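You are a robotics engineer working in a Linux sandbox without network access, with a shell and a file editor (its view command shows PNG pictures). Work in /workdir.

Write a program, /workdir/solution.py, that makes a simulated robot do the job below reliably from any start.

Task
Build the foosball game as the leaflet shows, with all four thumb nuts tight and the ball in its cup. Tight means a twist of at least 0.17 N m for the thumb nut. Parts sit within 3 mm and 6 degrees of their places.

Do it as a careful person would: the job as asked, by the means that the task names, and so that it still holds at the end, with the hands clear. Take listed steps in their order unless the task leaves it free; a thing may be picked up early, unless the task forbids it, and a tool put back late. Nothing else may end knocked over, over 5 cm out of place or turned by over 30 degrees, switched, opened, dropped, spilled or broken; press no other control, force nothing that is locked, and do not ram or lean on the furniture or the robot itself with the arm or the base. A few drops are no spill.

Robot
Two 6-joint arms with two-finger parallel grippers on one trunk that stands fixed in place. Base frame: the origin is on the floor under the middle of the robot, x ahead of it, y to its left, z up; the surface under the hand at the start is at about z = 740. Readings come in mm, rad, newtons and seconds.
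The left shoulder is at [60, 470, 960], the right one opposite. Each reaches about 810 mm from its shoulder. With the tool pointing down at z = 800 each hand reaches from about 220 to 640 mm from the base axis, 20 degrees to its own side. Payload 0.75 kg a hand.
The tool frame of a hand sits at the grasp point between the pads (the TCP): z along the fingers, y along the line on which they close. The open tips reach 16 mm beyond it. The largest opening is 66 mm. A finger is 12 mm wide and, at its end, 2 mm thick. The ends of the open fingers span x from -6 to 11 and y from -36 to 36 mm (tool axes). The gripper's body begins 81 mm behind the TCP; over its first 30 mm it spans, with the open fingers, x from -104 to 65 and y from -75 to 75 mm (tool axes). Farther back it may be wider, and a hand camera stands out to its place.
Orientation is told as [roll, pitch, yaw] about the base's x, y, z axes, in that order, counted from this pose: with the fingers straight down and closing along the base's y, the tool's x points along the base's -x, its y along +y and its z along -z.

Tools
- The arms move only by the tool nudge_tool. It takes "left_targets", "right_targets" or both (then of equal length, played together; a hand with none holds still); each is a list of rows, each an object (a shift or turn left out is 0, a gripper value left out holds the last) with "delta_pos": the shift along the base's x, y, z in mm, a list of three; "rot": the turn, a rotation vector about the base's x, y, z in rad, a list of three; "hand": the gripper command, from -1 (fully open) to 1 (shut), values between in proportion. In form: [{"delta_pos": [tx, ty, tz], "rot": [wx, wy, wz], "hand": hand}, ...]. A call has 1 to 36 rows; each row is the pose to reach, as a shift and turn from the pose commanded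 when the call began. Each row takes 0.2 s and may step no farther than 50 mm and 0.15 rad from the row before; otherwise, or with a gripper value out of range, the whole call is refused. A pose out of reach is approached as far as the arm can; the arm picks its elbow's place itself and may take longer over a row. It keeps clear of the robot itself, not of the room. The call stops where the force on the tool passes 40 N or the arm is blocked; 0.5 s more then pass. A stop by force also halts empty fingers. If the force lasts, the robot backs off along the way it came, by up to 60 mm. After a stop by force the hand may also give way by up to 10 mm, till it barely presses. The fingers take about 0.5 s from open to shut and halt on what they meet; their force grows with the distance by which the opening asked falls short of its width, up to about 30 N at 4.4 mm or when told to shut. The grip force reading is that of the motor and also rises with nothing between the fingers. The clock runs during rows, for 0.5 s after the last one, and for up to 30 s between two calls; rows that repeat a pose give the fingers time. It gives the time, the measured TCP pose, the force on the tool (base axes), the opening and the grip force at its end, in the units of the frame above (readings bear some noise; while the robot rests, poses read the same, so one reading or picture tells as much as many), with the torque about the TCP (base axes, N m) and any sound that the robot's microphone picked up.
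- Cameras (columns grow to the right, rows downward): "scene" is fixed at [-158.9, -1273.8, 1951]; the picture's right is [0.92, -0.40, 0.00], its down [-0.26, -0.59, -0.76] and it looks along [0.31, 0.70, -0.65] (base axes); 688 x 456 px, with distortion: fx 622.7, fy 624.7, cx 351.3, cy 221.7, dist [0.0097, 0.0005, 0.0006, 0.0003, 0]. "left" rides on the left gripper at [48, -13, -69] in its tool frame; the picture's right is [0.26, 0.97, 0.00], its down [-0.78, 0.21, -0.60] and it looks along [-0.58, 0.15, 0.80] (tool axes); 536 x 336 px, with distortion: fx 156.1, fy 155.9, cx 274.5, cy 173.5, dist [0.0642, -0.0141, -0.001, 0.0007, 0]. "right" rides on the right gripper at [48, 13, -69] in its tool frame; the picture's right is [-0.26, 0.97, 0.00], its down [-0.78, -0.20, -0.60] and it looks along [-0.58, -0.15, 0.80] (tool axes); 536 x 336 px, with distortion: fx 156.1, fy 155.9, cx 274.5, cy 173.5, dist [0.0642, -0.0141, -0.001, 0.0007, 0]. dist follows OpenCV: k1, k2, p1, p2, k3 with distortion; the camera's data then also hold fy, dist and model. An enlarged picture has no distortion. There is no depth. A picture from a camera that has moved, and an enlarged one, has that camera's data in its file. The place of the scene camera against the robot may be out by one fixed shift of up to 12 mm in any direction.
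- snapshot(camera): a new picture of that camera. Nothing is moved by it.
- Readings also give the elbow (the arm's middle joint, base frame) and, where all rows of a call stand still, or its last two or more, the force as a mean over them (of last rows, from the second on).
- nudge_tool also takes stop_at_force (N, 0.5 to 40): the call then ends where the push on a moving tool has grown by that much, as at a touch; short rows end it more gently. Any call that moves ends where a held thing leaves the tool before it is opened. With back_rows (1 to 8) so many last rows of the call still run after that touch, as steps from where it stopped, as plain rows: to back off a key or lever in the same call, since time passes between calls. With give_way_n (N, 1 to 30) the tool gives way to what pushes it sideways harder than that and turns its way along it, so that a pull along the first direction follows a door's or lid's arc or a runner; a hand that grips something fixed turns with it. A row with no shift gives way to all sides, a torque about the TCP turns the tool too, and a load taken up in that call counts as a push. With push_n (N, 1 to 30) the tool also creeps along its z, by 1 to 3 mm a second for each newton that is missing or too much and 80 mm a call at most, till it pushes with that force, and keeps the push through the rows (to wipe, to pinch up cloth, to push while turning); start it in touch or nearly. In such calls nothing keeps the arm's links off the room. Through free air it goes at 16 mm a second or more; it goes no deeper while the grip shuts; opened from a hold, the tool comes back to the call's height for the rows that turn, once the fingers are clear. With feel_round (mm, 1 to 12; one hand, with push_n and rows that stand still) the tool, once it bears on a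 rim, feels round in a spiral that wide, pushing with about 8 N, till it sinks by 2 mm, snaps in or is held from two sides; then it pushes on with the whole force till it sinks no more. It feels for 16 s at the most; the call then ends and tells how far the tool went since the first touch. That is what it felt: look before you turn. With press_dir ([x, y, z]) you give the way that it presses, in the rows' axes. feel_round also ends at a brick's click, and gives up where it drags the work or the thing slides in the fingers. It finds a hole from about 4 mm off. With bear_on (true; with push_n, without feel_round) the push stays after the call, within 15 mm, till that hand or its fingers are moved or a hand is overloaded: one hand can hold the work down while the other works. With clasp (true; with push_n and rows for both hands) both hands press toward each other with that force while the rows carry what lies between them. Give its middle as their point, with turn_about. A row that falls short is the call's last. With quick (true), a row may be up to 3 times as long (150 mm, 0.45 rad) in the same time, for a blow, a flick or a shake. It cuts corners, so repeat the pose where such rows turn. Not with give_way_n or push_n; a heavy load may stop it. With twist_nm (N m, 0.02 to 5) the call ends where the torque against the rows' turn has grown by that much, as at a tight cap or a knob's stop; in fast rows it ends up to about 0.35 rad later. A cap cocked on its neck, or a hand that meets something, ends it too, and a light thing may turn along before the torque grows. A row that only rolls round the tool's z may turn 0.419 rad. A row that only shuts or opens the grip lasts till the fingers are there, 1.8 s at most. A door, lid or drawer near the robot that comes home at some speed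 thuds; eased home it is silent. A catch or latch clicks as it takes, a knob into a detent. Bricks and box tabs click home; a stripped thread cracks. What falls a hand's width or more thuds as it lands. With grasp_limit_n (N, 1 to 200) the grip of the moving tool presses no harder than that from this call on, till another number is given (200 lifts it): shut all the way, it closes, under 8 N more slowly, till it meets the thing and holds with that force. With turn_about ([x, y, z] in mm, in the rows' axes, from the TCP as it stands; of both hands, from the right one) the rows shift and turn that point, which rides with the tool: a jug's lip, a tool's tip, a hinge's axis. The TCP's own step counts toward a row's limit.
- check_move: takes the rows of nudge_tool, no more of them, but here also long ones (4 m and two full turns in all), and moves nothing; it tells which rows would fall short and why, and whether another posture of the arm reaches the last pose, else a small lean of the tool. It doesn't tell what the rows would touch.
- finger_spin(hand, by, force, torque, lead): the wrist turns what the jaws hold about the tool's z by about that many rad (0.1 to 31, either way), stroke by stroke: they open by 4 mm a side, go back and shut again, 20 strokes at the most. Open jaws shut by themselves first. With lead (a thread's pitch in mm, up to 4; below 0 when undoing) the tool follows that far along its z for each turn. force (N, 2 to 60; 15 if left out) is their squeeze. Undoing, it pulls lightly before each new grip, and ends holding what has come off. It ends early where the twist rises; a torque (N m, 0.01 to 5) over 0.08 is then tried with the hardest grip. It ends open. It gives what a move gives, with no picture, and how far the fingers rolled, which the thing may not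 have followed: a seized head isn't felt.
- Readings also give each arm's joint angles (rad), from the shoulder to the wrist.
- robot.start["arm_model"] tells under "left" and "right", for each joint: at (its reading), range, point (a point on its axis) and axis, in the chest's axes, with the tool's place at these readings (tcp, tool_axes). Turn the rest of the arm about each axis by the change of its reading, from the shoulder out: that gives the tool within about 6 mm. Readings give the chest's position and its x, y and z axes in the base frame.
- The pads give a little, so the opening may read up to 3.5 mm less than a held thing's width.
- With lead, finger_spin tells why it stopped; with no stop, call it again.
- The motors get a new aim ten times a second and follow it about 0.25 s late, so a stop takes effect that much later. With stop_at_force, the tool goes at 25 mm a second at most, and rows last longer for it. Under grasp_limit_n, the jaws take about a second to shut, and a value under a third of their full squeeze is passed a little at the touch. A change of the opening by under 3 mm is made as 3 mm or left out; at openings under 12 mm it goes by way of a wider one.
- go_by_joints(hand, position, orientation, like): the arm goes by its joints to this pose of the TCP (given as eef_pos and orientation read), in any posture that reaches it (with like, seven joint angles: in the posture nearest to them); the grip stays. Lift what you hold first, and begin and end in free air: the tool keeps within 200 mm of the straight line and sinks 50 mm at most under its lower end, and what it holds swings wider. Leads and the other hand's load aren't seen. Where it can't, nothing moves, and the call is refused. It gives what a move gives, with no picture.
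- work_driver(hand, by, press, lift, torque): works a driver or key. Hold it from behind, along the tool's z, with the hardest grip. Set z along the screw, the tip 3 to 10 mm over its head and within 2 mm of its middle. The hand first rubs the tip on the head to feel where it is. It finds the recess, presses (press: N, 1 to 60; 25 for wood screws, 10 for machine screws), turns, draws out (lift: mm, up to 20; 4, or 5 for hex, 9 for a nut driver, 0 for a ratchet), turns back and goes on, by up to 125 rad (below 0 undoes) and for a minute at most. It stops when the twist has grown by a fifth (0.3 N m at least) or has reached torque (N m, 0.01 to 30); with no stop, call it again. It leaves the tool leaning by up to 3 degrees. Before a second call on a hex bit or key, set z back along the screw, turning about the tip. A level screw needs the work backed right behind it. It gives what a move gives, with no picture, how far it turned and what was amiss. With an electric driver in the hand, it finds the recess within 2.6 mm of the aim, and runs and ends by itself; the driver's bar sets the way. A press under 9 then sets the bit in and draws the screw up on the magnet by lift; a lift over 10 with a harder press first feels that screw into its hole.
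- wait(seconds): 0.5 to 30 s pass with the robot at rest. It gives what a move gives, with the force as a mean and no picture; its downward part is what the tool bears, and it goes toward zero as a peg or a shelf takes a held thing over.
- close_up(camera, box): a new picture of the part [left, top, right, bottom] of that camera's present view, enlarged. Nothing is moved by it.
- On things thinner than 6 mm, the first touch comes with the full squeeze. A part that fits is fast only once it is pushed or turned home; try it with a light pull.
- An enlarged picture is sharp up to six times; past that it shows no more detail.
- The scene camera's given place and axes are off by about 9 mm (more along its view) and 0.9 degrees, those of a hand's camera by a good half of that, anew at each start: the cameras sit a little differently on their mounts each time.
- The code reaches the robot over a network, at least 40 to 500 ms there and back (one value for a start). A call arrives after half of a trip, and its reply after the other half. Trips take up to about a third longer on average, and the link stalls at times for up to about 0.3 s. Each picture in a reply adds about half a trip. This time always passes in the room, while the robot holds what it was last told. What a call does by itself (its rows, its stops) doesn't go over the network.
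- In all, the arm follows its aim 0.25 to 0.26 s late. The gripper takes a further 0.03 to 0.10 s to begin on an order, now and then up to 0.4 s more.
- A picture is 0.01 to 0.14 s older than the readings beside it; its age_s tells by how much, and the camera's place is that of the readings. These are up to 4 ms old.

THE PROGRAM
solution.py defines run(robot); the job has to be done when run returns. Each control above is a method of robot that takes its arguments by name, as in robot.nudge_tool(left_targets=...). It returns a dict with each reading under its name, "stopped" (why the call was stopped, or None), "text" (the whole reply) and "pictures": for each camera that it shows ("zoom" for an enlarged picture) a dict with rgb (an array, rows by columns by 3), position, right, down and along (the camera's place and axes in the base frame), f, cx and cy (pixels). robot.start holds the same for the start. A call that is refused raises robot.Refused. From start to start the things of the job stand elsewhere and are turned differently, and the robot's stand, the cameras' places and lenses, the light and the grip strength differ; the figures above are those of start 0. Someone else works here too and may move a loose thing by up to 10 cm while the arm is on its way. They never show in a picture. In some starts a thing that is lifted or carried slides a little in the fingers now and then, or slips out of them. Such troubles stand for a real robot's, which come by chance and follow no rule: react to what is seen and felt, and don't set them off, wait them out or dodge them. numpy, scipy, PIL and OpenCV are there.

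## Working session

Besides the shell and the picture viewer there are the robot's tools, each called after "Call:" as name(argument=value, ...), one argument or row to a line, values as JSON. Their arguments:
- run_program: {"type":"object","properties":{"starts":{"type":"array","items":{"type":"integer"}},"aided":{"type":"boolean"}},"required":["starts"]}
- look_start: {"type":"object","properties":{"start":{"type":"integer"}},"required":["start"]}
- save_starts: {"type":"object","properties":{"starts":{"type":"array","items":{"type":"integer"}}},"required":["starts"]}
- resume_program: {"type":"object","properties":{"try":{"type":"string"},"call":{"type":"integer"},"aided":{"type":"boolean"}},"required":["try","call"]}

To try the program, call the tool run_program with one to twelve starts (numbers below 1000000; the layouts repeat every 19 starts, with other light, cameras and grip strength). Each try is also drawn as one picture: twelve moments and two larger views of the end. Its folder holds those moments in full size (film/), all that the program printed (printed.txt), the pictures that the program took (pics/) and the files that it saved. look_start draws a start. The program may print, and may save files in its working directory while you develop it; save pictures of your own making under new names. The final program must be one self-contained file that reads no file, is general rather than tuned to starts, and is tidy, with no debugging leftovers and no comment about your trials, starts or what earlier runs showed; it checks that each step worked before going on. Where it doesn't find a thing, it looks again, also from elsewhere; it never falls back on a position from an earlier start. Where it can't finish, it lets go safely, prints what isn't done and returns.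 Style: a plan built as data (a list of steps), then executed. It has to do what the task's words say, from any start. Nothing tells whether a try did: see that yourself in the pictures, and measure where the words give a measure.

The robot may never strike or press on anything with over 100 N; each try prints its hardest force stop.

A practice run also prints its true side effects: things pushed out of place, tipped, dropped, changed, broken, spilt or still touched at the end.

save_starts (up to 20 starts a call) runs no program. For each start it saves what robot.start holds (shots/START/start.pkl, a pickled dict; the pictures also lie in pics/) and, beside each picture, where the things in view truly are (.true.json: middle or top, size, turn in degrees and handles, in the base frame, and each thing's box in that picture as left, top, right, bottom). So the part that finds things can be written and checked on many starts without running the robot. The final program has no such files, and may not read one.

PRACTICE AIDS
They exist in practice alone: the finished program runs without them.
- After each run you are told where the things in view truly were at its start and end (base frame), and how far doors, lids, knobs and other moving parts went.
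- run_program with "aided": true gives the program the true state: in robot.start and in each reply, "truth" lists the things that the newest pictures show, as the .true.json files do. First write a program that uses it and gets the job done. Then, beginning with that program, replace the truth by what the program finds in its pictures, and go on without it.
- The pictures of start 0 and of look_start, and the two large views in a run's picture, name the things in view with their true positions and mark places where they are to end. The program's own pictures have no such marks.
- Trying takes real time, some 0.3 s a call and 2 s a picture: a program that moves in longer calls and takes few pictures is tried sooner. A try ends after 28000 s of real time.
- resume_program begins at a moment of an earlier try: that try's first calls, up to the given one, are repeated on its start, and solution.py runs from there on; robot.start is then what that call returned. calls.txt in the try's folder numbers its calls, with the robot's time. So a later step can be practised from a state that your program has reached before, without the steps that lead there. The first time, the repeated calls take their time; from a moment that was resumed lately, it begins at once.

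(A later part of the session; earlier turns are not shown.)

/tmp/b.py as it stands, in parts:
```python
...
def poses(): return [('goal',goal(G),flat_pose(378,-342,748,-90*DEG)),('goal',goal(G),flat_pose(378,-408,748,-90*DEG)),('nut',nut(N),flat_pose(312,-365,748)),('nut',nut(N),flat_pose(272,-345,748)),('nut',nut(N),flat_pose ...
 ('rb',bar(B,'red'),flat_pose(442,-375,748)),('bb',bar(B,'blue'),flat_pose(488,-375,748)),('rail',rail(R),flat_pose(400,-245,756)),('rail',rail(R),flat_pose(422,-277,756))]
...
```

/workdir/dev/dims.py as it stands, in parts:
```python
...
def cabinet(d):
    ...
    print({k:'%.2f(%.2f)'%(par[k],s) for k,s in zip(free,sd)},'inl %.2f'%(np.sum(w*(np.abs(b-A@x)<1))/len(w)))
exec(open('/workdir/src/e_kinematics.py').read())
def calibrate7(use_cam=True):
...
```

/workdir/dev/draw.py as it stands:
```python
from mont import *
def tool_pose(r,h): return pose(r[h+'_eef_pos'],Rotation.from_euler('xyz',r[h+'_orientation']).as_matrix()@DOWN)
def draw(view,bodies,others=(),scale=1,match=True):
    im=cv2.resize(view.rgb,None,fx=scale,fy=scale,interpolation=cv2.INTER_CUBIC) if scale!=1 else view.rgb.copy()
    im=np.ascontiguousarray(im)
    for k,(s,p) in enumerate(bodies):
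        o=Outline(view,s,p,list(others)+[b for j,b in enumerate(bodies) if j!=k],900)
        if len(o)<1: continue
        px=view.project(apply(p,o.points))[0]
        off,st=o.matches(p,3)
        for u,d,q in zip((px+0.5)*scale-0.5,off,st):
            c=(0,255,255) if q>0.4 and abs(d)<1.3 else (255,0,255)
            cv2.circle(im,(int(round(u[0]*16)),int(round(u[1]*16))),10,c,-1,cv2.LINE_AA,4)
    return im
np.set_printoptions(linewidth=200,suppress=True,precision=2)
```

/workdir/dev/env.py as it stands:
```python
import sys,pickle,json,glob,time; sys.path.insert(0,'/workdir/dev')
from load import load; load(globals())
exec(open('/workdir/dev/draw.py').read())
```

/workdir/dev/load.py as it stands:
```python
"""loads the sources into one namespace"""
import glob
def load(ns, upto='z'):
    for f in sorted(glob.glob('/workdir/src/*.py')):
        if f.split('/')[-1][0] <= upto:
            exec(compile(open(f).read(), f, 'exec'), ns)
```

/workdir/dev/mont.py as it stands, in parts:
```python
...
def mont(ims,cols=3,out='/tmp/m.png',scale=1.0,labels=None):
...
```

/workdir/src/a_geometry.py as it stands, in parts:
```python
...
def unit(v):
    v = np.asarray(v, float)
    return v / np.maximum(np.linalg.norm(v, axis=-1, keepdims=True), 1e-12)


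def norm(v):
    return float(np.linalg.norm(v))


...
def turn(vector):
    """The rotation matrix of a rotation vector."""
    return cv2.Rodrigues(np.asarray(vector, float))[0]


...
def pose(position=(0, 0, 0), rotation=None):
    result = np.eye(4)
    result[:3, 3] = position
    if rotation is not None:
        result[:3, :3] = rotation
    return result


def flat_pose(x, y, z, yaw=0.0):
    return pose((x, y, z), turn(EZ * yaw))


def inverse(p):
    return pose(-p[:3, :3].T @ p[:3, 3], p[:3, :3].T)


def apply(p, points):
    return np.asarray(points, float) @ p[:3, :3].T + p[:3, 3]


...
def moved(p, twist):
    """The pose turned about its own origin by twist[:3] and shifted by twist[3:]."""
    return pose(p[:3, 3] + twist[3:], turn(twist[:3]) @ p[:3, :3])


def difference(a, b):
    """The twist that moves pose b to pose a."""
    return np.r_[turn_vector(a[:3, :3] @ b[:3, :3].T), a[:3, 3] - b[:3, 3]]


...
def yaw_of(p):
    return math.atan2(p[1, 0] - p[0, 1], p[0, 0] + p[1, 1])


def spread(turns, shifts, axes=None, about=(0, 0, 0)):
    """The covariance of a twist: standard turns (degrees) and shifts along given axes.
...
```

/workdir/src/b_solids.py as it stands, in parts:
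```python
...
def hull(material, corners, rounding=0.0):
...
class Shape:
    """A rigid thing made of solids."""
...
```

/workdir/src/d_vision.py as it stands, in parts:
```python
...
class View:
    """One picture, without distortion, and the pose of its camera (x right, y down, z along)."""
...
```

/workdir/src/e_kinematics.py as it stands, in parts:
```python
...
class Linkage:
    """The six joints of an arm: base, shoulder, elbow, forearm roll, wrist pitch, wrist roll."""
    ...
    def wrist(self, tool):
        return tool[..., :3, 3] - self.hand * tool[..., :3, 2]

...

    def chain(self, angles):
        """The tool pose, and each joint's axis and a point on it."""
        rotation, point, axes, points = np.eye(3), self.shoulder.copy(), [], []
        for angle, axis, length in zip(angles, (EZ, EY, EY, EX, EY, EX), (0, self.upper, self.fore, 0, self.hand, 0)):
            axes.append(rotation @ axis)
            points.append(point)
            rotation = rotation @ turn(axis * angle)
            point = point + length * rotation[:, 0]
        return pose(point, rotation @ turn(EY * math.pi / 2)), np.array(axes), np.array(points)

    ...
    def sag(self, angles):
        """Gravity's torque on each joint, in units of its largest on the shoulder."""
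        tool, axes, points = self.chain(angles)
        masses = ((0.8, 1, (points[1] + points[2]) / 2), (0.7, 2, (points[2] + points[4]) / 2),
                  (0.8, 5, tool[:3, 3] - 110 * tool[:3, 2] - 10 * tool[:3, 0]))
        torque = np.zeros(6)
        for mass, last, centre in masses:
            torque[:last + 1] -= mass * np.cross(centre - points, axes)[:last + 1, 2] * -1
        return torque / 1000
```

```bash
cd /workdir; python - <<'E'
s=open('src/e_kinematics.py').read()
s=s.replace("torque[:last + 1] -= mass * np.cross(centre - points, axes)[:last + 1, 2] * -1","torque[:last + 1] += mass * np.cross(centre - points, axes)[:last + 1, 2]")
s=s.replace('''        """Gravity's torque on each joint, in units of its largest on the shoulder."""''','''        """Gravity's torque on each joint, in kg m."""''')
open('src/e_kinematics.py','w').write(s.rstrip()+'\n')
E
cat > src/f_arm.py <<'E'


# ---------------------------------------------------------------- an arm with its camera

OPEN = 66.0
MIRROR = np.diag([1.0, -1.0, 1.0, 1.0])
DEAD_BAND = np.array([0.12, 0.15, 0.13, 0.17, 0.22, 0.16]) * DEG
DROOP, DRAG = 1.5 * DEG, 0.9 * DEG
ROW_SHIFT, ROW_TURN, CALL_ROWS = 48.0, 0.145, 36
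ERROR_SIZES = np.r_[[0.3 * DEG] * 3, [1.5] * 3, [2 * DEG] * 6, [1.0 * DEG] * 3, [1.2 * DEG] * 3, [6.0] * 3]


class Trouble(Exception):
    """Something did not go as planned; the step may be tried again."""


class Arm:
    """Moves one hand in true coordinates.

    The readings are off by `errors`: a twist of the base, six joint offsets, the give of
    three joints under weight, and a twist of the camera on its mount.
    """

    def __init__(self, robot, side):
        self.robot, self.side, self.sign = robot, side, 1 if side == "left" else -1
        self.link = Linkage(robot.start["arm_model"][side], robot.start["chest position"])
        self.lens = {key: value for key, value in robot.start["pictures"][side].items() if key != "rgb"}
        self.blank = View(robot.start["pictures"][side])
        self.errors, self.error_doubt = np.zeros(len(ERROR_SIZES)), np.diag(ERROR_SIZES ** 2)
        self.slack, self.load = np.zeros(6), None
        self.note(robot.start)
        self.aim = self.read.copy()
        self.given_mount = inverse(self.link.tool(self.read)) @ self.blank.pose

    def note(self, reply):
        side = self.side
        tool = pose(reply[f"{side}_eef_pos"], Rotation.from_euler("xyz", reply[f"{side}_orientation"]).as_matrix() @ DOWN)
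        self.read = self.link.angles(tool) + self.slack
        self.opening, self.reply, self.just_read = float(reply[f"{side}_opening"]), reply, True
        return reply

    # From readings to true poses and back.

    @property
    def base(self):
        shoulder = pose(self.link.shoulder)
        return moved(shoulder, self.errors[:6]) @ inverse(shoulder)

    @property
    def mount(self):
        return moved(self.given_mount, self.errors[15:])

    def offsets(self, read):
        give = np.zeros(6)
        give[[1, 2, 4]] = self.errors[12:15] * self.link.sag(read)[[1, 2, 4]]
        return self.errors[6:12] + give

    def tool_at(self, read):
        return self.base @ self.link.tool(read + self.offsets(read))

    @property
    def tool(self):
        return self.tool_at(self.read)

    def reading_for(self, tool):
        angles = self.link.angles(inverse(self.base) @ tool)
        return angles - self.offsets(angles - self.errors[6:12])

    def levers(self, read, point):
        """The twist that each error gives to something at this point that rides on the camera."""
        tool, axes, points = self.link.chain(read + self.offsets(read))
        base, tool = self.base, self.base @ tool

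        def hinges(directions, through):
            return np.vstack([directions.T, np.cross(directions, point - through).T])

        def slides(directions):
            return np.vstack([np.zeros((3, 3)), directions.T])

        joints = hinges(axes @ base[:3, :3].T, apply(base, points))
        return np.hstack([hinges(np.eye(3), self.link.shoulder), slides(np.eye(3)), joints,
                          (joints * self.link.sag(read))[:, [1, 2, 4]],
                          hinges(tool[:3, :3].T, (tool @ self.mount)[:3, 3]), slides(tool[:3, :3].T)])

    def doubt(self, point):
        """How far off something at this point may appear in the camera."""
        levers = self.levers(self.read, point)
        return levers @ self.error_doubt @ levers.T + spread(0.3, 1.2, about=self.tool[:3, 3] - point)

    # Pictures.

    def fingers(self, shape=FINGER_SHADOW):
        return [(shape, flip @ pose(EY * self.opening / 2)) for flip in (np.eye(4), MIRROR)]

    def look(self, points=None):
        """A view from the hand's camera, enlarged on these points."""
        if points is None:
            picture = self.robot.snapshot(camera=self.side)["pictures"][self.side]
        else:
            picture = self.robot.close_up(camera=self.side, box=self.frame(points))["pictures"]["zoom"]
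        view = View(picture)
        read = self.link.angles(view.pose @ inverse(self.given_mount))
        if self.just_read:
            self.slack = self.slack + read - self.read
        self.read, self.just_read = read, False
        view.read, view.pose = read, self.tool @ self.mount
        view.fingers = [(shape, inverse(self.mount) @ place) for shape, place in self.fingers()]
        return view

    def frame(self, points):
        """The box of the camera's picture that holds these points."""
        size = self.blank.size
        local = apply(inverse(self.tool @ self.mount), points)
        flat = np.clip(local[:, :2] / np.maximum(local[:, 2:], 15), -1.8, 1.8)
        squares = np.minimum((flat ** 2).sum(1, keepdims=True), 3)
        k1, k2 = np.asarray(self.lens.get("dist", (0, 0)))[:2]
        pixels = np.clip(flat * (1 + k1 * squares + k2 * squares ** 2) * self.blank.f + self.blank.centre, 0, size)
        low, high = pixels.min(0), pixels.max(0)
        half = size / 2 * np.clip(((high - low + 8) / size).max(), 1 / 6, 0.98)
        middle = np.clip((low + high) / 2, half, size - half)
        return [float(v) for v in (*(middle - half), *(middle + half))]

    # Moves.

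    def lead(self, read, way):
        """How far the command has to run ahead of joints that move this way."""
        sag = self.link.sag(read)
        return way * (DEAD_BAND + DRAG * np.abs(sag)) - DROOP * sag

    def follow(self, path, opening=None, free=True, **options):
        """Leads the joints through these readings. In free air, what they miss corrects later commands."""
        track = np.vstack([self.read, path])
        ways = np.clip((track[1:] - track[np.maximum(np.arange(len(path)) - 2, 0)]) / (0.04 * DEG), -1, 1)
        self.command([read + self.lead(read, way) for read, way in zip(path, ways)], opening, **options)
        if free:
            self.aim += np.where(np.abs(ways[-1]) == 1, 0.7, 0) * (self.read - path[-1])

    def command(self, aims, opening=None, **options):
        rows = []
        for before, after in zip([self.aim] + aims, aims):
            step = difference(self.link.tool(after), self.link.tool(before))
            count = int(max(norm(step[:3]) / ROW_TURN, norm(step[3:]) / ROW_SHIFT) * 1.03) + 1
            rows += [before + (after - before) * (k + 1) / count for k in range(count)]
        for first in range(0, len(rows), CALL_ROWS):
            chunk, origin = rows[first:first + CALL_ROWS], self.link.tool(self.aim)
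            steps = [difference(self.link.tool(aim), origin) for aim in chunk]
            targets = [{"delta_pos": step[3:].tolist(), "rot": step[:3].tolist()} for step in steps]
            if opening is not None:
                targets[0]["hand"] = float(np.clip(1 - 2 * opening / OPEN, -1, 1))
            reply = self.note(self.robot.nudge_tool(**{f"{self.side}_targets": targets}, **options))
            self.aim = chunk[-1].copy()
            if reply["stopped"]:
                self.aim = self.read + self.lead(self.read, 0)
                raise Trouble(f"the {self.side} arm was stopped: {reply['stopped']}")

    def line(self, start, end, step=40.0):
        """Readings along a straight line between two tool poses."""
        twist = difference(end, start)
        count = int(max(norm(twist[3:]) / step, norm(twist[:3]) / min(0.13, step * 0.01))) + 1
        return [self.reading_for(moved(start, twist * (k + 1) / count)) for k in range(count)]

    def arc(self, start, end):
        """Readings along the way on which all joints turn evenly between two tool poses."""
        a, b = self.reading_for(start), self.reading_for(end)
        marks = [self.link.tool(a + (b - a) * share) for share in np.linspace(0, 1, 9)]
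        steps = np.array([difference(p, q) for p, q in zip(marks[1:], marks)])
        count = int(8 * max(np.linalg.norm(steps[:, :3], axis=1).max() / 0.135,
                            np.linalg.norm(steps[:, 3:], axis=1).max() / 42)) + 1
        return [a + (b - a) * (k + 1) / count for k in range(count)]

    def glide(self, tool, step=40.0, **options):
        self.follow(self.line(self.tool, tool, step), **options)

    def grip(self, opening, **options):
        self.command([self.aim], opening, **options)
E
cat > /tmp/t.py <<'E'
exec(open('/workdir/dev/env.py').read())
class R: start=pickle.load(open('shots/3/start.pkl','rb'))
a=Arm(R,'left'); rng=np.random.default_rng(0); a.errors=ERROR_SIZES*rng.normal(size=21)*0.5
p=np.array([400,100,800.]); C=a.tool@a.mount; Z=inverse(C)@pose(p); L=a.levers(a.read,p); N=np.zeros_like(L)
for k in range(21):
    a.errors[k]+=1e-5; N[:,k]=difference(a.tool@a.mount@Z,pose(p))/1e-5; a.errors[k]-=1e-5
print(np.abs(N-L).max(0)/np.abs(L).max(0)); print(a.reading_for(a.tool)-a.read)
t=time.time(); [a.reading_for(a.tool) for _ in range(100)]; print(time.time()-t)
E
python /tmp/t.py
```

```text
[0.   0.   0.   0.   0.   0.   0.   0.   0.   0.   0.   0.   0.   0.   0.   0.   0.01 0.   0.   0.   0.  ]
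[ 0. -0.  0.  0.  0.  0.]
0.04464387893676758
```

```bash
cd /workdir; python - <<'E'
exec(open('/workdir/dev/env.py').read())
ims=[]
for k in range(14):
    S=pickle.load(open(f'shots/{k}/start.pkl','rb'))
    ims+= [S['pictures']['left']['rgb'],S['pictures']['right']['rgb']]
mont(ims,cols=6,scale=0.6,labels=[i//2 for i in range(28)])
E
```

```text
(no output)
```

View /tmp/m.png

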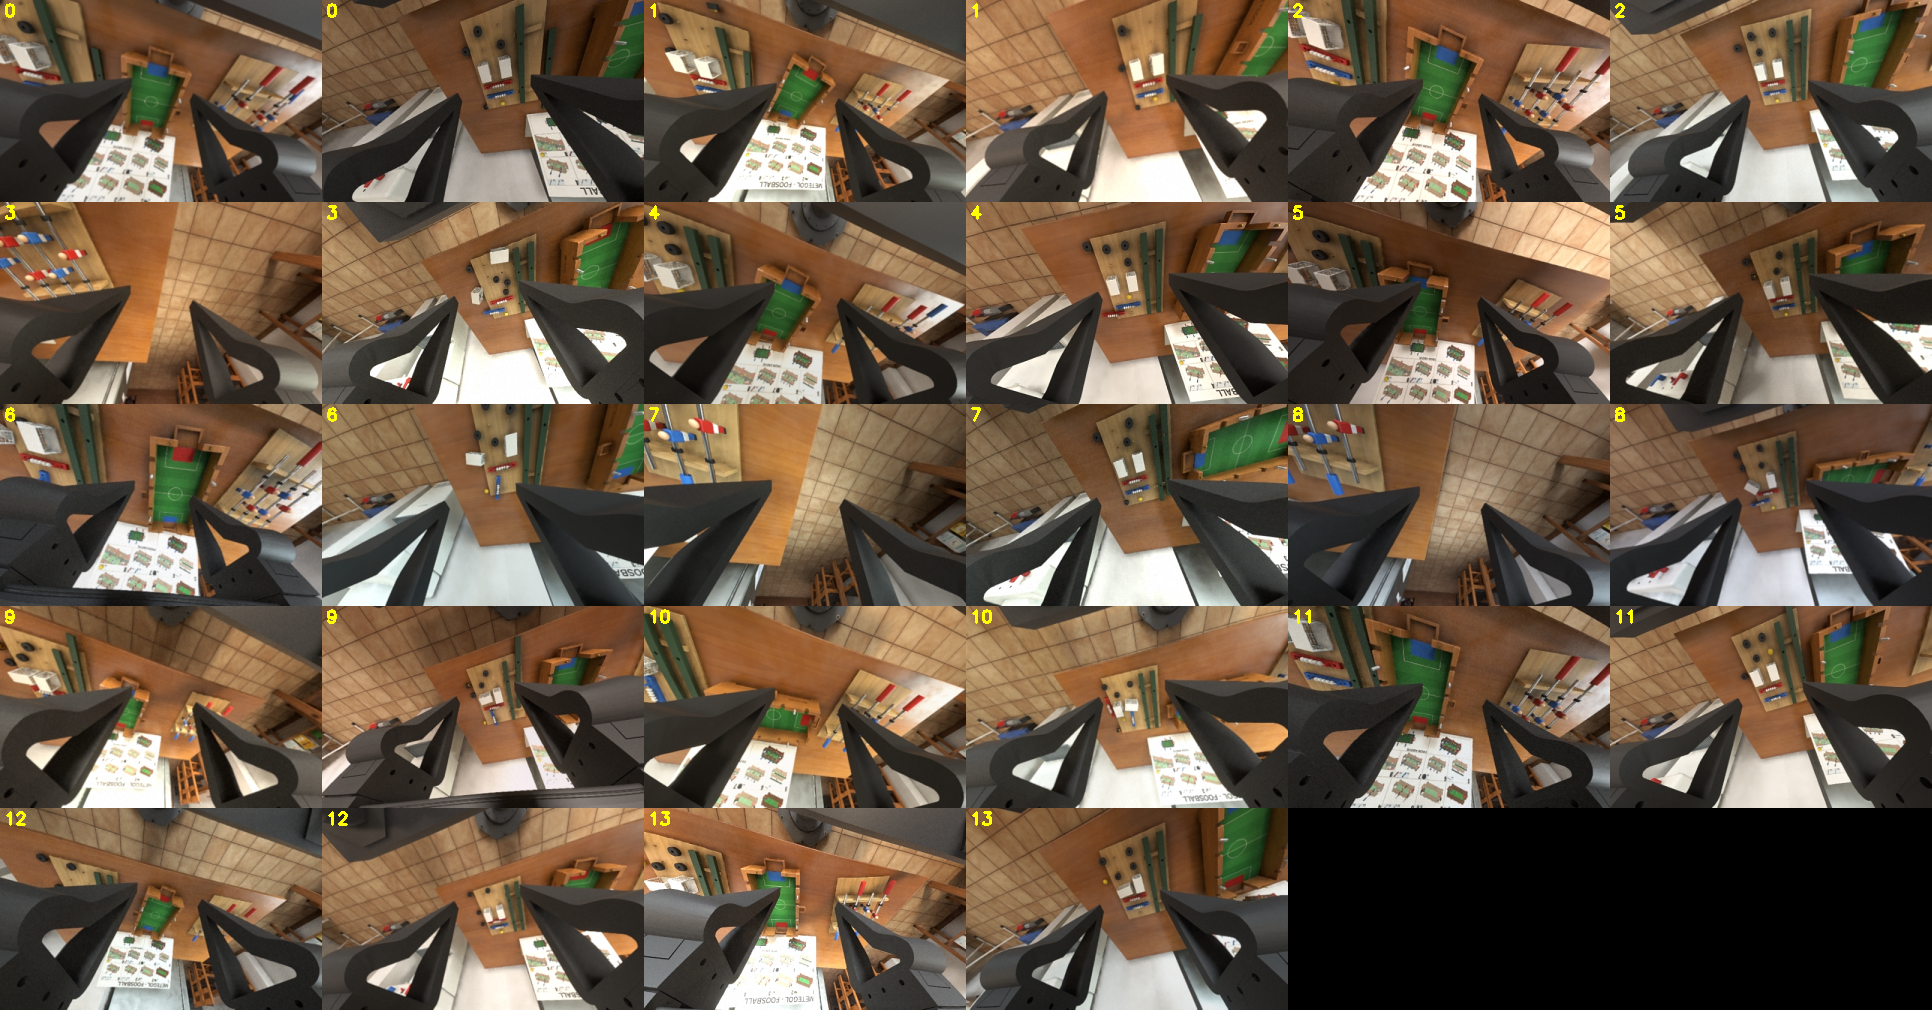

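```bash
cd /workdir; python - <<'E'
exec(open('/workdir/dev/env.py').read())
S=pickle.load(open('shots/3/start.pkl','rb')); print(np.array(S['arm_model']['left']['range']).T)
print([ (k,pickle.load(open(f'shots/{k}/start.pkl','rb'))['pictures'][h]['f']) for k in range(14) for h in ('left','right')][:14])
print([S['arm_model']['left']['point'][1] for S in (pickle.load(open(f'shots/{k}/start.pkl','rb')) for k in range(14))])
ims=[pickle.load(open(f'shots/{k}/start.pkl','rb'))['pictures']['scene']['rgb'] for k in (3,8,9,12,6,10)]
mont(ims,cols=3,scale=0.9,labels=(3,8,9,12,6,10))
E
```

```text
[[-3.05 -1.82  0.    0.03 -3.05 -1.83 -3.05]
 [ 3.05  1.22  0.    3.11  3.05  2.2   3.05]]
[(0, 156.1), (0, 156.1), (1, 156.1), (1, 156.1), (2, 156.1), (2, 156.1), (3, 156.1), (3, 156.1), (4, 156.1), (4, 156.1), (5, 156.1), (5, 156.1), (6, 156.1), (6, 156.1)]
[[60.0, 470.0, 0.0], [60.0, 470.0, 0.0], [60.0, 470.0, 0.0], [60.0, 470.0, 0.0], [60.0, 470.0, 0.0], [60.0, 470.0, 0.0], [60.0, 470.0, 0.0], [60.0, 470.0, 0.0], [60.0, 470.0, 0.0], [60.0, 470.0, 0.0], [60.0, 470.0, 0.0], [60.0, 470.0, 0.0], [60.0, 470.0, 0.0], [60.0, 470.0, 0.0]]
```

View /tmp/m.png

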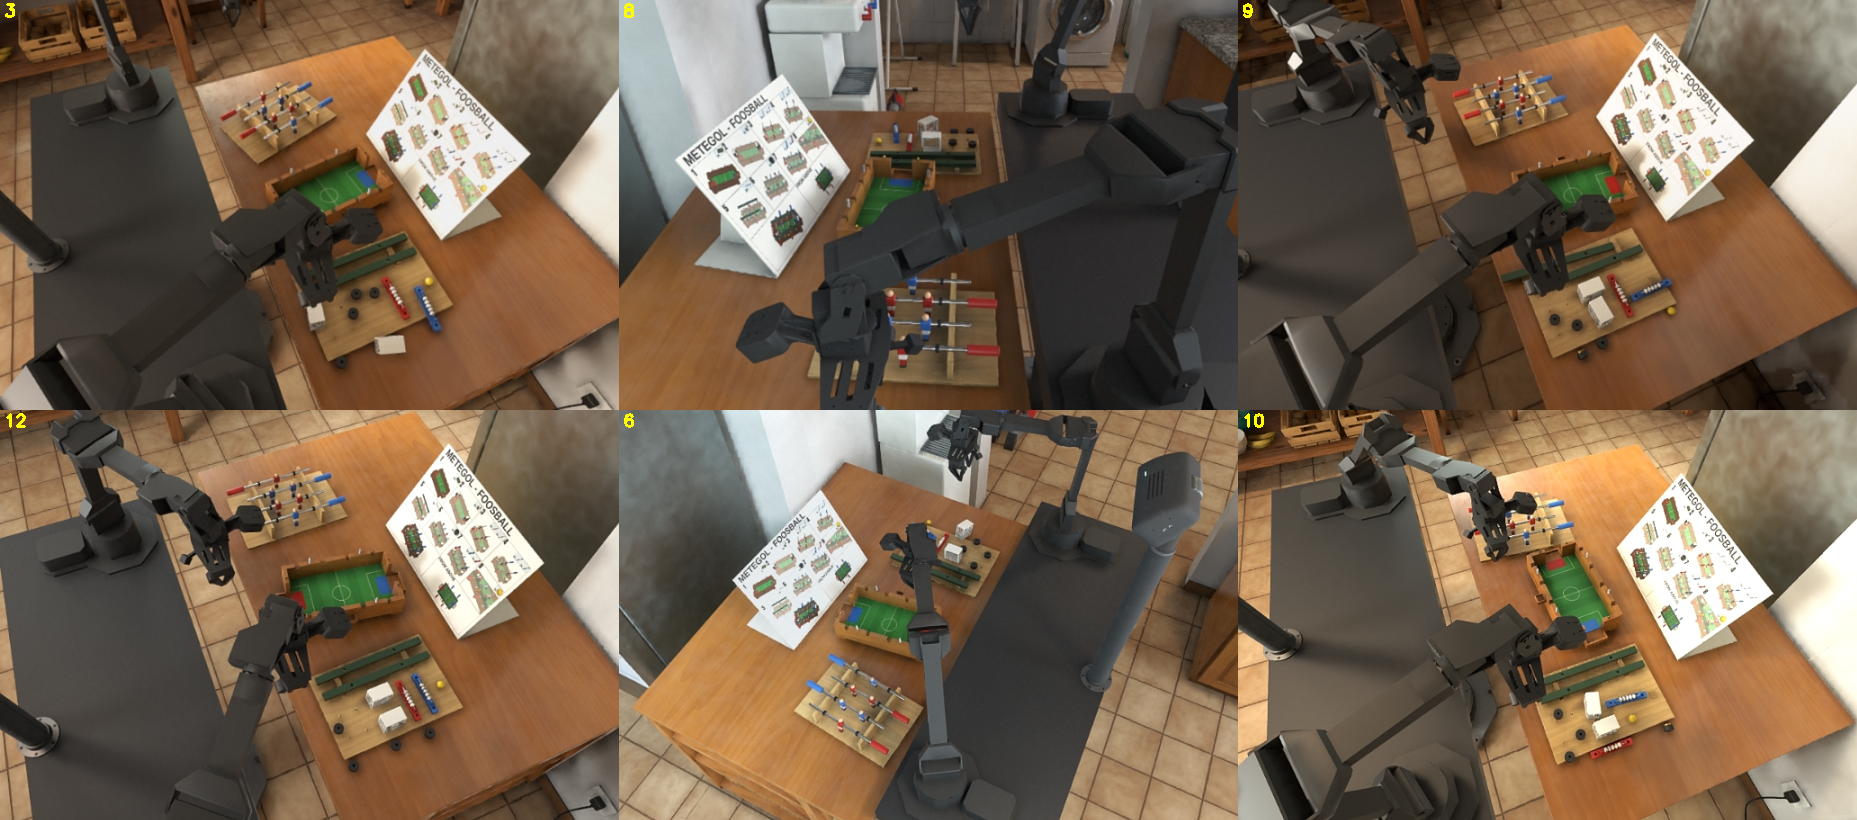

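```bash
cd /workdir; python - <<'E'
s=open('src/e_kinematics.py').read()
s=s.replace('''    def chain(self, angles):''','''    def room(self, tool):
        """How well a pose can be reached, roughly in mm to spare; below 0 it cannot."""
        angles = self.angles(tool)
        span = np.linalg.norm(self.wrist(tool) - self.shoulder, axis=-1)
        return np.minimum.reduce([self.upper + self.fore - 9 - span, span - 170, (-0.19 - angles[..., 1]) * 150,
                                  (angles[..., 4] - 0.3) * 150, (2.1 - angles[..., 4]) * 150,
                                  (self.roll_limit - np.abs(angles[..., 5])) * 150,
                                  (1.7 - np.abs(angles[..., 3])) * 150, (1.8 - np.abs(angles[..., 0])) * 150])

    def chain(self, angles):''')
open('src/e_kinematics.py','w').write(s)
s=open('src/f_arm.py').read()
s+='''
    def room(self, tool):
        return self.link.room(self.link.tool(self.reading_for(tool)))

    def sweep(self, tool, **options):
        self.follow(self.arc(self.tool, tool), **options)

    def viewpoint(self, target, distance, roll=0.0, lean=0.0, side=0.0):
        """A tool pose from which the camera faces the target; it leans farther where the reach demands."""
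        x, y, _ = target - self.link.shoulder
        ahead = self.mount[:3, 3] + distance * unit([-0.32, 0.05 * self.sign, 0.95])
        for tilt in np.arange(lean, 62 * DEG, 4 * DEG):
            rotation = turn(EZ * math.atan2(y, x)) @ turn(EX * side) @ turn(-EY * tilt) @ turn(EZ * roll) @ DOWN
            tool = pose(target - rotation @ ahead, rotation)
            if self.room(tool) > 15:
                return tool
        return None
'''
open('src/f_arm.py','w').write(s)
E
cat > src/g_calibration.py <<'E'


# ---------------------------------------------------------------- where the hands truly are

class Calibration:
    """Finds both arms' errors from sightings of the resting cabinet and of the hands' own fingers."""

    def __init__(self, arms, cabinet):
        self.arms, self.cabinet, self.sightings = arms, cabinet, []

    def add(self, arm, view, found, fingers=False):
        offset = arm.tool[:3, 3] - found.pose[:3, 3]
        floor = spread(0.3, 0.3) if fingers else spread(0.1, 0.4, about=offset)
        weight = np.linalg.inv(np.linalg.inv(found.information + np.eye(6) * 1e-6) + floor)
        self.sightings.append((arm, view.read, inverse(view.pose) @ found.pose, weight, fingers))
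        for _ in range(3):
            self.improve()

    def improve(self):
        size = len(ERROR_SIZES)
        prior = np.r_[np.tile(ERROR_SIZES, 2), 1.0, 200.0, 200.0] ** -2
        normal, pull = np.diag(prior), -prior * np.r_[self.arms[0].errors, self.arms[1].errors, 0, 0, 0]
        self.misses = []
        for arm, read, seen, weight, fingers in self.sightings:
            tool = arm.tool_at(read)
            place = tool @ arm.mount @ seen
            levers, slopes = arm.levers(read, place[:3, 3]), np.zeros((6, len(prior)))
            if fingers:
                levers[:, :15] = 0
            else:
                slopes[2:5, -3:] = -np.eye(3)
            first = size * self.arms.index(arm)
            slopes[:, first:first + size] = levers
            miss = difference(tool if fingers else self.cabinet, place)
            self.misses.append(miss)
            trusted = slopes.T @ weight / (1 + miss @ weight @ miss / 40)
            normal, pull = normal + trusted @ slopes, pull + trusted @ miss
        doubt = np.linalg.inv(normal)
        change = doubt @ pull
        for index, arm in enumerate(self.arms):
            part = slice(size * index, size * index + size)
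            arm.errors, arm.error_doubt = arm.errors + change[part], doubt[part, part]
        self.cabinet = moved(self.cabinet, np.r_[0, 0, change[-3:], 0])
        self.cabinet_doubt = np.zeros((6, 6))
        self.cabinet_doubt[2:5, 2:5] = doubt[-3:, -3:]

    def sight_cabinet(self, arm, extra=0.0):
        view = arm.look(apply(self.cabinet, CABINET.corners))
        doubt = 2 * arm.doubt(self.cabinet[:3, 3]) + extra + (self.cabinet_doubt if self.sightings else 0)
        found = fit([view], CABINET, self.cabinet, doubt)
        record("cabinet", view, [(CABINET, found.pose)], share=found.share)
        if found.share > 0.5 and found.count > 60:
            self.add(arm, view, found)
        return found

    def sight_fingers(self, arm):
        halves = [apply(place, FINGER.corners) for _, place in arm.fingers()]
        pair = Shape([hull("finger", corners) for corners in halves])
        tips = np.vstack(halves)
        view = arm.look(apply(arm.tool, tips * [1, 1.15, 0] + EZ * np.where(tips[:, 2:] > 0, 30, -12)))
        view.fingers = []
        levers = arm.levers(arm.read, arm.tool[:3, 3])[:, 15:]
        found = fit([view], pair, arm.tool, 2 * levers @ arm.error_doubt[15:, 15:] @ levers.T + spread(0.3, 0.7))
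        record("fingers", view, [(pair, found.pose)], share=found.share)
        if found.share > 0.35:
            self.add(arm, view, found, fingers=True)
        return found
E
cat > dev/rec.py <<'E'
import pickle,os,time as _time
REC=[]
def record(tag,view,bodies=(),**info):
    ok,jpg=cv2.imencode('.png',view.rgb[...,::-1]); n=len(REC); REC.append(tag)
    im=draw(view,list(bodies)[:1] if info.pop('first',0) else list(bodies)) 
    cv2.putText(im,'%d %s '%(n,tag)+' '.join('%s=%.2f'%kv for kv in info.items()),(4,im.shape[0]-6),0,0.45,(255,255,0),1)
    os.makedirs('rec',exist_ok=True); cv2.imwrite('rec/%03d.jpg'%n,im[...,::-1],[1,85])
    pickle.dump(dict(tag=tag,png=jpg,f=view.f,centre=view.centre,pose=view.pose,fingers=[p for s,p in view.fingers],poses=[p for s,p in bodies],info=info),open('rec/%03d.pkl'%n,'wb'))
E
cat >> dev/env.py <<'E'
exec(open('/workdir/dev/rec.py').read())
E
cat > dev/aid.py <<'E'
def true_things(reply):
    t=reply['truth']; out={}
    for x in (t if isinstance(t,list) else sum(t.values(),[])): out[(x['name'],tuple(x['centre']))]=x
    return list(out.values())
def true_cabinet(reply):
    x=[t for t in true_things(reply) if 'cabinet' in t['name']][0]
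    return flat_pose(*x['centre'][:2],740,x['yaw']*DEG)@pose((0,13.4,0))
def show(p): return '(%.1f,%.1f,%.1f|%.1f)'%(*p[:3,3],yaw_of(p)/DEG)
def sd(t): return str(t/[DEG,DEG,DEG,1,1,1])
def park(a): a.sweep(pose((250,a.sign*520,1020),DOWN))
def calibrate(robot):
    arms=[Arm(robot,h) for h in('left','right')]
    for a in arms: park(a)
    c=Calibration(arms,true_cabinet(robot.start))
    for a in arms:
        for roll,lean,side,dist in ((0,0,0,300),(-75,15,-25,300),(-150,0,20,250),(0,30,0,330),(75,15,25,300),(150,0,-20,250)):
            t=apply(c.cabinet,(0,0,50)); t=t+50*unit((a.link.shoulder-t)*[1,1,0])
            T=a.viewpoint(t,dist,roll*DEG,lean*DEG,side*DEG)
            if T is None: print('none'); continue
            a.sweep(T); f=c.sight_cabinet(a,spread((0,0,2),(10,10,0)) if not c.sightings else 0)
        for w in (66,25):
            a.grip(w); f=c.sight_fingers(a)
        a.grip(66); park(a)
    return arms,c
E
cat > solution.py <<'E'
exec(open('/workdir/dev/env.py').read()); exec(open('/workdir/dev/aid.py').read())
def run(robot):
    arms,c=calibrate(robot)
    print(show(c.cabinet),show(true_cabinet(robot.start)),len(c.sightings))
    for a in arms: print(a.errors/np.r_[[DEG]*3,1,1,1,[DEG]*12,1,1,1])
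    M=np.array(c.misses)/[DEG,DEG,DEG,1,1,1]; F=np.array([s[4] for s in c.sightings])
    print(M[~F].std(0),M[F].std(0))
    pickle.dump([(a.side,*r) for a,*r in c.sightings],open('sight.pkl','wb'))
E
```

```text
(no output)
```

Call:
run_program(
  starts=[0,6,7,9,12],
  aided=true,
)

```text
start 0: the program ran to its end; ended at 69 s after 38 calls; force stops 0; side effects: none; picture: runs/010_start0/film.png
truly, at the start (base frame, mm): foosball cabinet middle [446.0, -6.0, 791.0], turned -179.0 degrees; red keeper rod middle [369.0, 383.0, 787.0], turned -90.0 degrees; blue forward rod middle [403.0, 444.0, 771.0], turned -79.0 degrees; red forward rod middle [369.0, 278.0, 787.0], turned -90.0 degrees; blue keeper rod middle [415.0, 225.0, 787.0], turned 90.0 degrees; side rail middle [468.0, -196.0, 746.0], turned 1.0 degrees; goal middle [378.0, -340.0, 773.0], turned -90.0 degrees; red score bar middle [442.0, -373.0, 760.0], turned 0.0 degrees; side rail middle [400.0, -287.0, 762.0], turned 0.0 degrees; goal middle [378.0, -406.0, 773.0], turned -90.0 degrees; blue score bar middle [488.0, -373.0, 760.0], turned 0.0 degrees; yellow ball middle [535.0, -370.0, 758.0], turned -90.0 degrees; thumb nut middle [308.0, -450.0, 750.0], turned -9.0 degrees; thumb nut middle [272.0, -398.0, 756.0], turned -90.0 degrees; thumb nut middle [317.0, -342.0, 756.0], turned -90.0 degrees; thumb nut middle [543.0, -448.0, 751.0], turned 123.0 degrees
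truly, at the end (base frame, mm): foosball cabinet middle [446.0, -6.0, 791.0], turned -179.0 degrees; red keeper rod middle [369.0, 383.0, 787.0], turned -90.0 degrees; blue forward rod middle [403.0, 444.0, 771.0], turned -79.0 degrees; red forward rod middle [369.0, 278.0, 787.0], turned -90.0 degrees; blue keeper rod middle [415.0, 225.0, 787.0], turned 90.0 degrees; side rail middle [468.0, -196.0, 746.0], turned 1.0 degrees; goal middle [378.0, -340.0, 773.0], turned -90.0 degrees; red score bar middle [442.0, -373.0, 760.0], turned 0.0 degrees; side rail middle [400.0, -287.0, 762.0], turned 0.0 degrees; goal middle [378.0, -406.0, 773.0], turned -90.0 degrees; blue score bar middle [488.0, -373.0, 760.0], turned 0.0 degrees; yellow ball middle [535.0, -370.0, 758.0], turned -90.0 degrees; thumb nut middle [308.0, -450.0, 750.0], turned -9.0 degrees; thumb nut middle [272.0, -398.0, 756.0], turned -90.0 degrees; thumb nut middle [317.0, -342.0, 756.0], turned -90.0 degrees; thumb nut middle [543.0, -448.0, 751.0], turned 123.0 degrees
(445.7,-21.8,740.0|-179.3) (446.2,-19.4,740.0|-179.0) 16
[-0.13  0.34 -0.01  0.    0.6  -0.22 -0.24 -0.01  0.16 -0.13 -0.73 -0.93 -0.46  0.01 -0.01  0.15 -0.21  0.17  2.61  2.25 -4.57]
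[ 0.01  0.33  0.01 -0.   -0.6   0.56  0.23 -0.12  0.28 -1.35 -0.03  0.68 -0.2   0.11  0.04 -0.11 -0.27 -0.22 -3.47 -8.58  7.05]
[0.24 0.12 0.06 0.21 0.31 0.26] [0.22 0.26 0.16 0.21 0.31 0.42]

start 6: the program ran to its end; ended at 68 s after 38 calls; force stops 0; side effects: none; picture: runs/010_start6/film.png
truly, at the start (base frame, mm): foosball cabinet middle [439.0, 52.0, 791.0], turned 8.0 degrees; red keeper rod middle [366.0, 433.0, 787.0], turned -96.0 degrees; blue forward rod middle [407.0, 375.0, 787.0], turned 84.0 degrees; red forward rod middle [356.0, 328.0, 787.0], turned -96.0 degrees; blue keeper rod middle [397.0, 271.0, 787.0], turned 84.0 degrees; side rail middle [424.0, -192.0, 762.0], turned 179.0 degrees; goal middle [378.0, -290.0, 773.0], turned -90.0 degrees; red score bar middle [442.0, -323.0, 760.0], turned 0.0 degrees; side rail middle [400.0, -237.0, 762.0], turned 0.0 degrees; goal middle [391.0, -410.0, 770.0], turned 165.0 degrees; blue score bar middle [526.0, -351.0, 760.0], turned 78.0 degrees; yellow ball middle [531.0, -404.0, 749.0], turned -42.0 degrees; thumb nut middle [296.0, -284.0, 756.0], turned 31.0 degrees; thumb nut middle [272.0, -348.0, 756.0], turned -90.0 degrees; thumb nut middle [360.0, -336.0, 756.0], turned -50.0 degrees; thumb nut middle [331.0, -388.0, 756.0], turned 48.0 degrees
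truly, at the end (base frame, mm): foosball cabinet middle [439.0, 52.0, 791.0], turned 8.0 degrees; red keeper rod middle [366.0, 433.0, 787.0], turned -96.0 degrees; blue forward rod middle [407.0, 375.0, 787.0], turned 84.0 degrees; red forward rod middle [356.0, 328.0, 787.0], turned -96.0 degrees; blue keeper rod middle [397.0, 271.0, 787.0], turned 84.0 degrees; side rail middle [424.0, -192.0, 762.0], turned 179.0 degrees; goal middle [378.0, -290.0, 773.0], turned -90.0 degrees; red score bar middle [442.0, -323.0, 760.0], turned 0.0 degrees; side rail middle [400.0, -237.0, 762.0], turned 0.0 degrees; goal middle [391.0, -410.0, 770.0], turned 165.0 degrees; blue score bar middle [526.0, -351.0, 760.0], turned 78.0 degrees; yellow ball middle [531.0, -404.0, 749.0], turned -42.0 degrees; thumb nut middle [296.0, -284.0, 756.0], turned 31.0 degrees; thumb nut middle [272.0, -348.0, 756.0], turned -90.0 degrees; thumb nut middle [360.0, -336.0, 756.0], turned -50.0 degrees; thumb nut middle [331.0, -388.0, 756.0], turned 48.0 degrees
(437.1,66.9,740.0|8.0) (437.1,65.3,740.0|8.0) 16
[ -0.03   0.52   0.01   0.02   0.71  -0.47   0.45  -0.73   0.32  -1.02  -0.27  -0.13   0.11   0.34   0.05  -0.05  -0.01  -0.05   6.08  -0.58 -17.04]
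[-0.01  0.38  0.01 -0.02 -0.71  0.16  0.57  0.46 -0.73 -1.7   0.38 -2.35 -0.23 -0.23 -0.27 -0.06  0.23  0.29 -4.93  4.36  8.51]
[0.28 0.21 0.28 0.65 1.04 0.4 ] [0.26 0.28 0.11 0.21 0.3  0.79]

start 7: the program ran to its end; ended at 66 s after 38 calls; force stops 0; side effects: none; picture: runs/010_start7/film.png
truly, at the start (base frame, mm): foosball cabinet middle [420.0, -17.0, 791.0], turned -90.0 degrees; red keeper rod middle [370.0, 399.0, 787.0], turned -93.0 degrees; blue forward rod middle [413.0, 343.0, 787.0], turned 87.0 degrees; red forward rod middle [364.0, 294.0, 787.0], turned -93.0 degrees; blue keeper rod middle [407.0, 238.0, 787.0], turned 87.0 degrees; side rail middle [400.0, -243.0, 762.0], turned 0.0 degrees; goal middle [378.0, -340.0, 773.0], turned -90.0 degrees; red score bar middle [442.0, -373.0, 760.0], turned 0.0 degrees; side rail middle [422.0, -275.0, 762.0], turned 0.0 degrees; goal middle [378.0, -406.0, 773.0], turned -90.0 degrees; blue score bar middle [488.0, -373.0, 760.0], turned 0.0 degrees; yellow ball middle [535.0, -370.0, 758.0], turned -90.0 degrees; thumb nut middle [272.0, -342.0, 756.0], turned -90.0 degrees; thumb nut middle [273.0, -454.0, 748.0], turned 12.0 degrees; thumb nut middle [533.0, -438.0, 756.0], turned 117.0 degrees; thumb nut middle [312.0, -362.0, 756.0], turned 71.0 degrees
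truly, at the end (base frame, mm): foosball cabinet middle [420.0, -17.0, 791.0], turned -90.0 degrees; red keeper rod middle [370.0, 399.0, 787.0], turned -93.0 degrees; blue forward rod middle [413.0, 343.0, 787.0], turned 87.0 degrees; red forward rod middle [364.0, 294.0, 787.0], turned -93.0 degrees; blue keeper rod middle [407.0, 238.0, 787.0], turned 87.0 degrees; side rail middle [400.0, -243.0, 762.0], turned 0.0 degrees; goal middle [378.0, -340.0, 773.0], turned -90.0 degrees; red score bar middle [442.0, -373.0, 760.0], turned 0.0 degrees; side rail middle [422.0, -275.0, 762.0], turned 0.0 degrees; goal middle [378.0, -406.0, 773.0], turned -90.0 degrees; blue score bar middle [488.0, -373.0, 760.0], turned 0.0 degrees; yellow ball middle [535.0, -370.0, 758.0], turned -90.0 degrees; thumb nut middle [272.0, -342.0, 756.0], turned -90.0 degrees; thumb nut middle [273.0, -454.0, 748.0], turned 12.0 degrees; thumb nut middle [533.0, -438.0, 756.0], turned 117.0 degrees; thumb nut middle [312.0, -362.0, 756.0], turned 71.0 degrees
(430.2,-17.5,740.0|-90.6) (433.4,-17.0,740.0|-90.0) 16
[ 0.13 -0.37 -0.02 -0.04 -1.2  -0.01 -0.74  0.54  0.12  2.37  0.9  -2.76 -0.13 -0.04 -0.06  0.09  0.18 -0.24 -4.36  2.62  8.08]
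[ 0.13 -0.14 -0.01  0.04  1.2  -1.   -0.29 -0.16  0.57  0.26  0.92  2.45 -0.08 -0.06 -0.11 -0.51  0.28  0.08 -4.64 -2.72  5.66]
[0.1  0.21 0.05 0.24 0.17 0.19] [0.26 0.26 0.13 0.09 0.22 0.2 ]

start 9: the program ran to its end; ended at 67 s after 38 calls; force stops 0; side effects: none; picture: runs/010_start9/film.png
truly, at the start (base frame, mm): foosball cabinet middle [601.0, -65.0, 791.0], turned 174.0 degrees; red keeper rod middle [532.0, 398.0, 787.0], turned -87.0 degrees; blue forward rod middle [581.0, 347.0, 787.0], turned 93.0 degrees; red forward rod middle [537.0, 293.0, 787.0], turned -87.0 degrees; blue keeper rod middle [586.0, 242.0, 787.0], turned 93.0 degrees; side rail middle [490.0, -242.0, 761.0], turned -4.0 degrees; goal middle [528.0, -340.0, 773.0], turned -90.0 degrees; red score bar middle [592.0, -373.0, 760.0], turned 0.0 degrees; side rail middle [550.0, -287.0, 762.0], turned 0.0 degrees; goal middle [525.0, -396.0, 773.0], turned -176.0 degrees; blue score bar middle [667.0, -390.0, 760.0], turned -89.0 degrees; yellow ball middle [687.0, -451.0, 749.0], turned 151.0 degrees; thumb nut middle [425.0, -367.0, 756.0], turned -168.0 degrees; thumb nut middle [453.0, -458.0, 751.0], turned -175.0 degrees; thumb nut middle [504.0, -454.0, 748.0], turned -113.0 degrees; thumb nut middle [467.0, -398.0, 756.0], turned -90.0 degrees
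truly, at the end (base frame, mm): foosball cabinet middle [601.0, -65.0, 791.0], turned 174.0 degrees; red keeper rod middle [532.0, 398.0, 787.0], turned -87.0 degrees; blue forward rod middle [581.0, 347.0, 787.0], turned 93.0 degrees; red forward rod middle [537.0, 293.0, 787.0], turned -87.0 degrees; blue keeper rod middle [586.0, 242.0, 787.0], turned 93.0 degrees; side rail middle [490.0, -242.0, 761.0], turned -4.0 degrees; goal middle [528.0, -340.0, 773.0], turned -90.0 degrees; red score bar middle [592.0, -373.0, 760.0], turned 0.0 degrees; side rail middle [550.0, -287.0, 762.0], turned 0.0 degrees; goal middle [525.0, -396.0, 773.0], turned -176.0 degrees; blue score bar middle [667.0, -390.0, 760.0], turned -89.0 degrees; yellow ball middle [687.0, -451.0, 749.0], turned 151.0 degrees; thumb nut middle [425.0, -367.0, 756.0], turned -168.0 degrees; thumb nut middle [453.0, -458.0, 751.0], turned -175.0 degrees; thumb nut middle [504.0, -454.0, 748.0], turned -113.0 degrees; thumb nut middle [467.0, -398.0, 756.0], turned -90.0 degrees
(600.6,-80.2,740.0|173.9) (599.6,-78.3,740.0|174.0) 16
[ 0.33 -0.3  -0.05 -0.11 -0.32 -0.61 -2.11  0.75 -0.66  4.92 -0.53 -4.66 -0.21 -0.08 -0.05 -0.19 -0.01  0.02  2.59  0.14  0.15]
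[  0.04  -0.15  -0.03   0.11   0.32   0.23  -1.22   0.28   0.     2.36   1.38   1.74  -0.23   0.11   0.02  -0.42   0.22  -0.57   1.84   0.54 -12.8 ]
[0.14 0.12 0.07 0.28 0.2  0.15] [0.26 0.34 0.12 0.21 0.14 0.46]

start 12: the program ran to its end; ended at 74 s after 38 calls; force stops 0; side effects: none; picture: runs/010_start12/film.png
truly, at the start (base frame, mm): foosball cabinet middle [572.0, 112.0, 791.0], turned -10.0 degrees; red keeper rod middle [528.0, 564.0, 787.0], turned -90.0 degrees; blue forward rod middle [575.0, 511.0, 787.0], turned 90.0 degrees; red forward rod middle [529.0, 459.0, 787.0], turned -90.0 degrees; blue keeper rod middle [576.0, 406.0, 787.0], turned 90.0 degrees; side rail middle [558.0, -83.0, 762.0], turned 1.0 degrees; goal middle [537.0, -181.0, 773.0], turned -89.0 degrees; red score bar middle [601.0, -213.0, 760.0], turned 1.0 degrees; side rail middle [558.0, -127.0, 762.0], turned 1.0 degrees; goal middle [538.0, -247.0, 773.0], turned -89.0 degrees; blue score bar middle [647.0, -212.0, 760.0], turned 1.0 degrees; yellow ball middle [694.0, -209.0, 758.0], turned -89.0 degrees; thumb nut middle [612.0, -304.0, 748.0], turned -1.0 degrees; thumb nut middle [413.0, -304.0, 748.0], turned -124.0 degrees; thumb nut middle [415.0, -213.0, 756.0], turned -150.0 degrees; thumb nut middle [525.0, -299.0, 748.0], turned 95.0 degrees
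truly, at the end (base frame, mm): foosball cabinet middle [572.0, 112.0, 791.0], turned -10.0 degrees; red keeper rod middle [528.0, 564.0, 787.0], turned -90.0 degrees; blue forward rod middle [575.0, 511.0, 787.0], turned 90.0 degrees; red forward rod middle [529.0, 459.0, 787.0], turned -90.0 degrees; blue keeper rod middle [576.0, 406.0, 787.0], turned 90.0 degrees; side rail middle [558.0, -83.0, 762.0], turned 1.0 degrees; goal middle [537.0, -181.0, 773.0], turned -89.0 degrees; red score bar middle [601.0, -213.0, 760.0], turned 1.0 degrees; side rail middle [558.0, -127.0, 762.0], turned 1.0 degrees; goal middle [538.0, -247.0, 773.0], turned -89.0 degrees; blue score bar middle [647.0, -212.0, 760.0], turned 1.0 degrees; yellow ball middle [694.0, -209.0, 758.0], turned -89.0 degrees; thumb nut middle [612.0, -304.0, 748.0], turned -1.0 degrees; thumb nut middle [413.0, -304.0, 748.0], turned -124.0 degrees; thumb nut middle [415.0, -213.0, 756.0], turned -150.0 degrees; thumb nut middle [525.0, -299.0, 748.0], turned 95.0 degrees
(576.6,121.5,740.0|-10.8) (574.3,125.2,740.0|-10.0) 16
[-0.06  0.25 -0.04 -0.11 -0.53 -0.48 -1.84  0.07 -0.27  4.5  -1.41  0.43 -0.13 -0.09 -0.06 -0.12 -0.37 -0.76 -3.45 -3.67 -1.46]
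[-0.14 -0.58 -0.03  0.11  0.53  0.42 -1.28  0.94 -0.37  2.18  1.65  2.31 -0.31  0.1   0.17 -0.14  0.22  0.14 -1.73 -0.37 -0.22]
[0.14 0.18 0.06 0.2  0.22 0.36] [0.36 0.3  0.23 0.16 0.14 0.38]
```

```bash
cd /workdir; cat > dev/recs.py <<'E'
import sys,glob,cv2; sys.path.insert(0,'/workdir/dev')
from mont import mont
d=sorted(glob.glob('/workdir/runs/'+sys.argv[1]))[-1]; ids=[]
for a in sys.argv[2].split(','):
    ids+=list(range(int(a.split('-')[0]),int(a.split('-')[-1])+1))
ims=[cv2.imread(f'{d}/rec/{i:03d}.jpg') for i in ids]; ims=[i[...,::-1] for i in ims if i is not None]
sc=float(sys.argv[3]) if len(sys.argv)>3 else 0.75
mont(ims,cols=max(1,min(len(ims),int(1650/536/sc))),scale=sc,labels=['']*len(ims))
E
python dev/recs.py 010_start6 0-15
```

```text
(no output)
```

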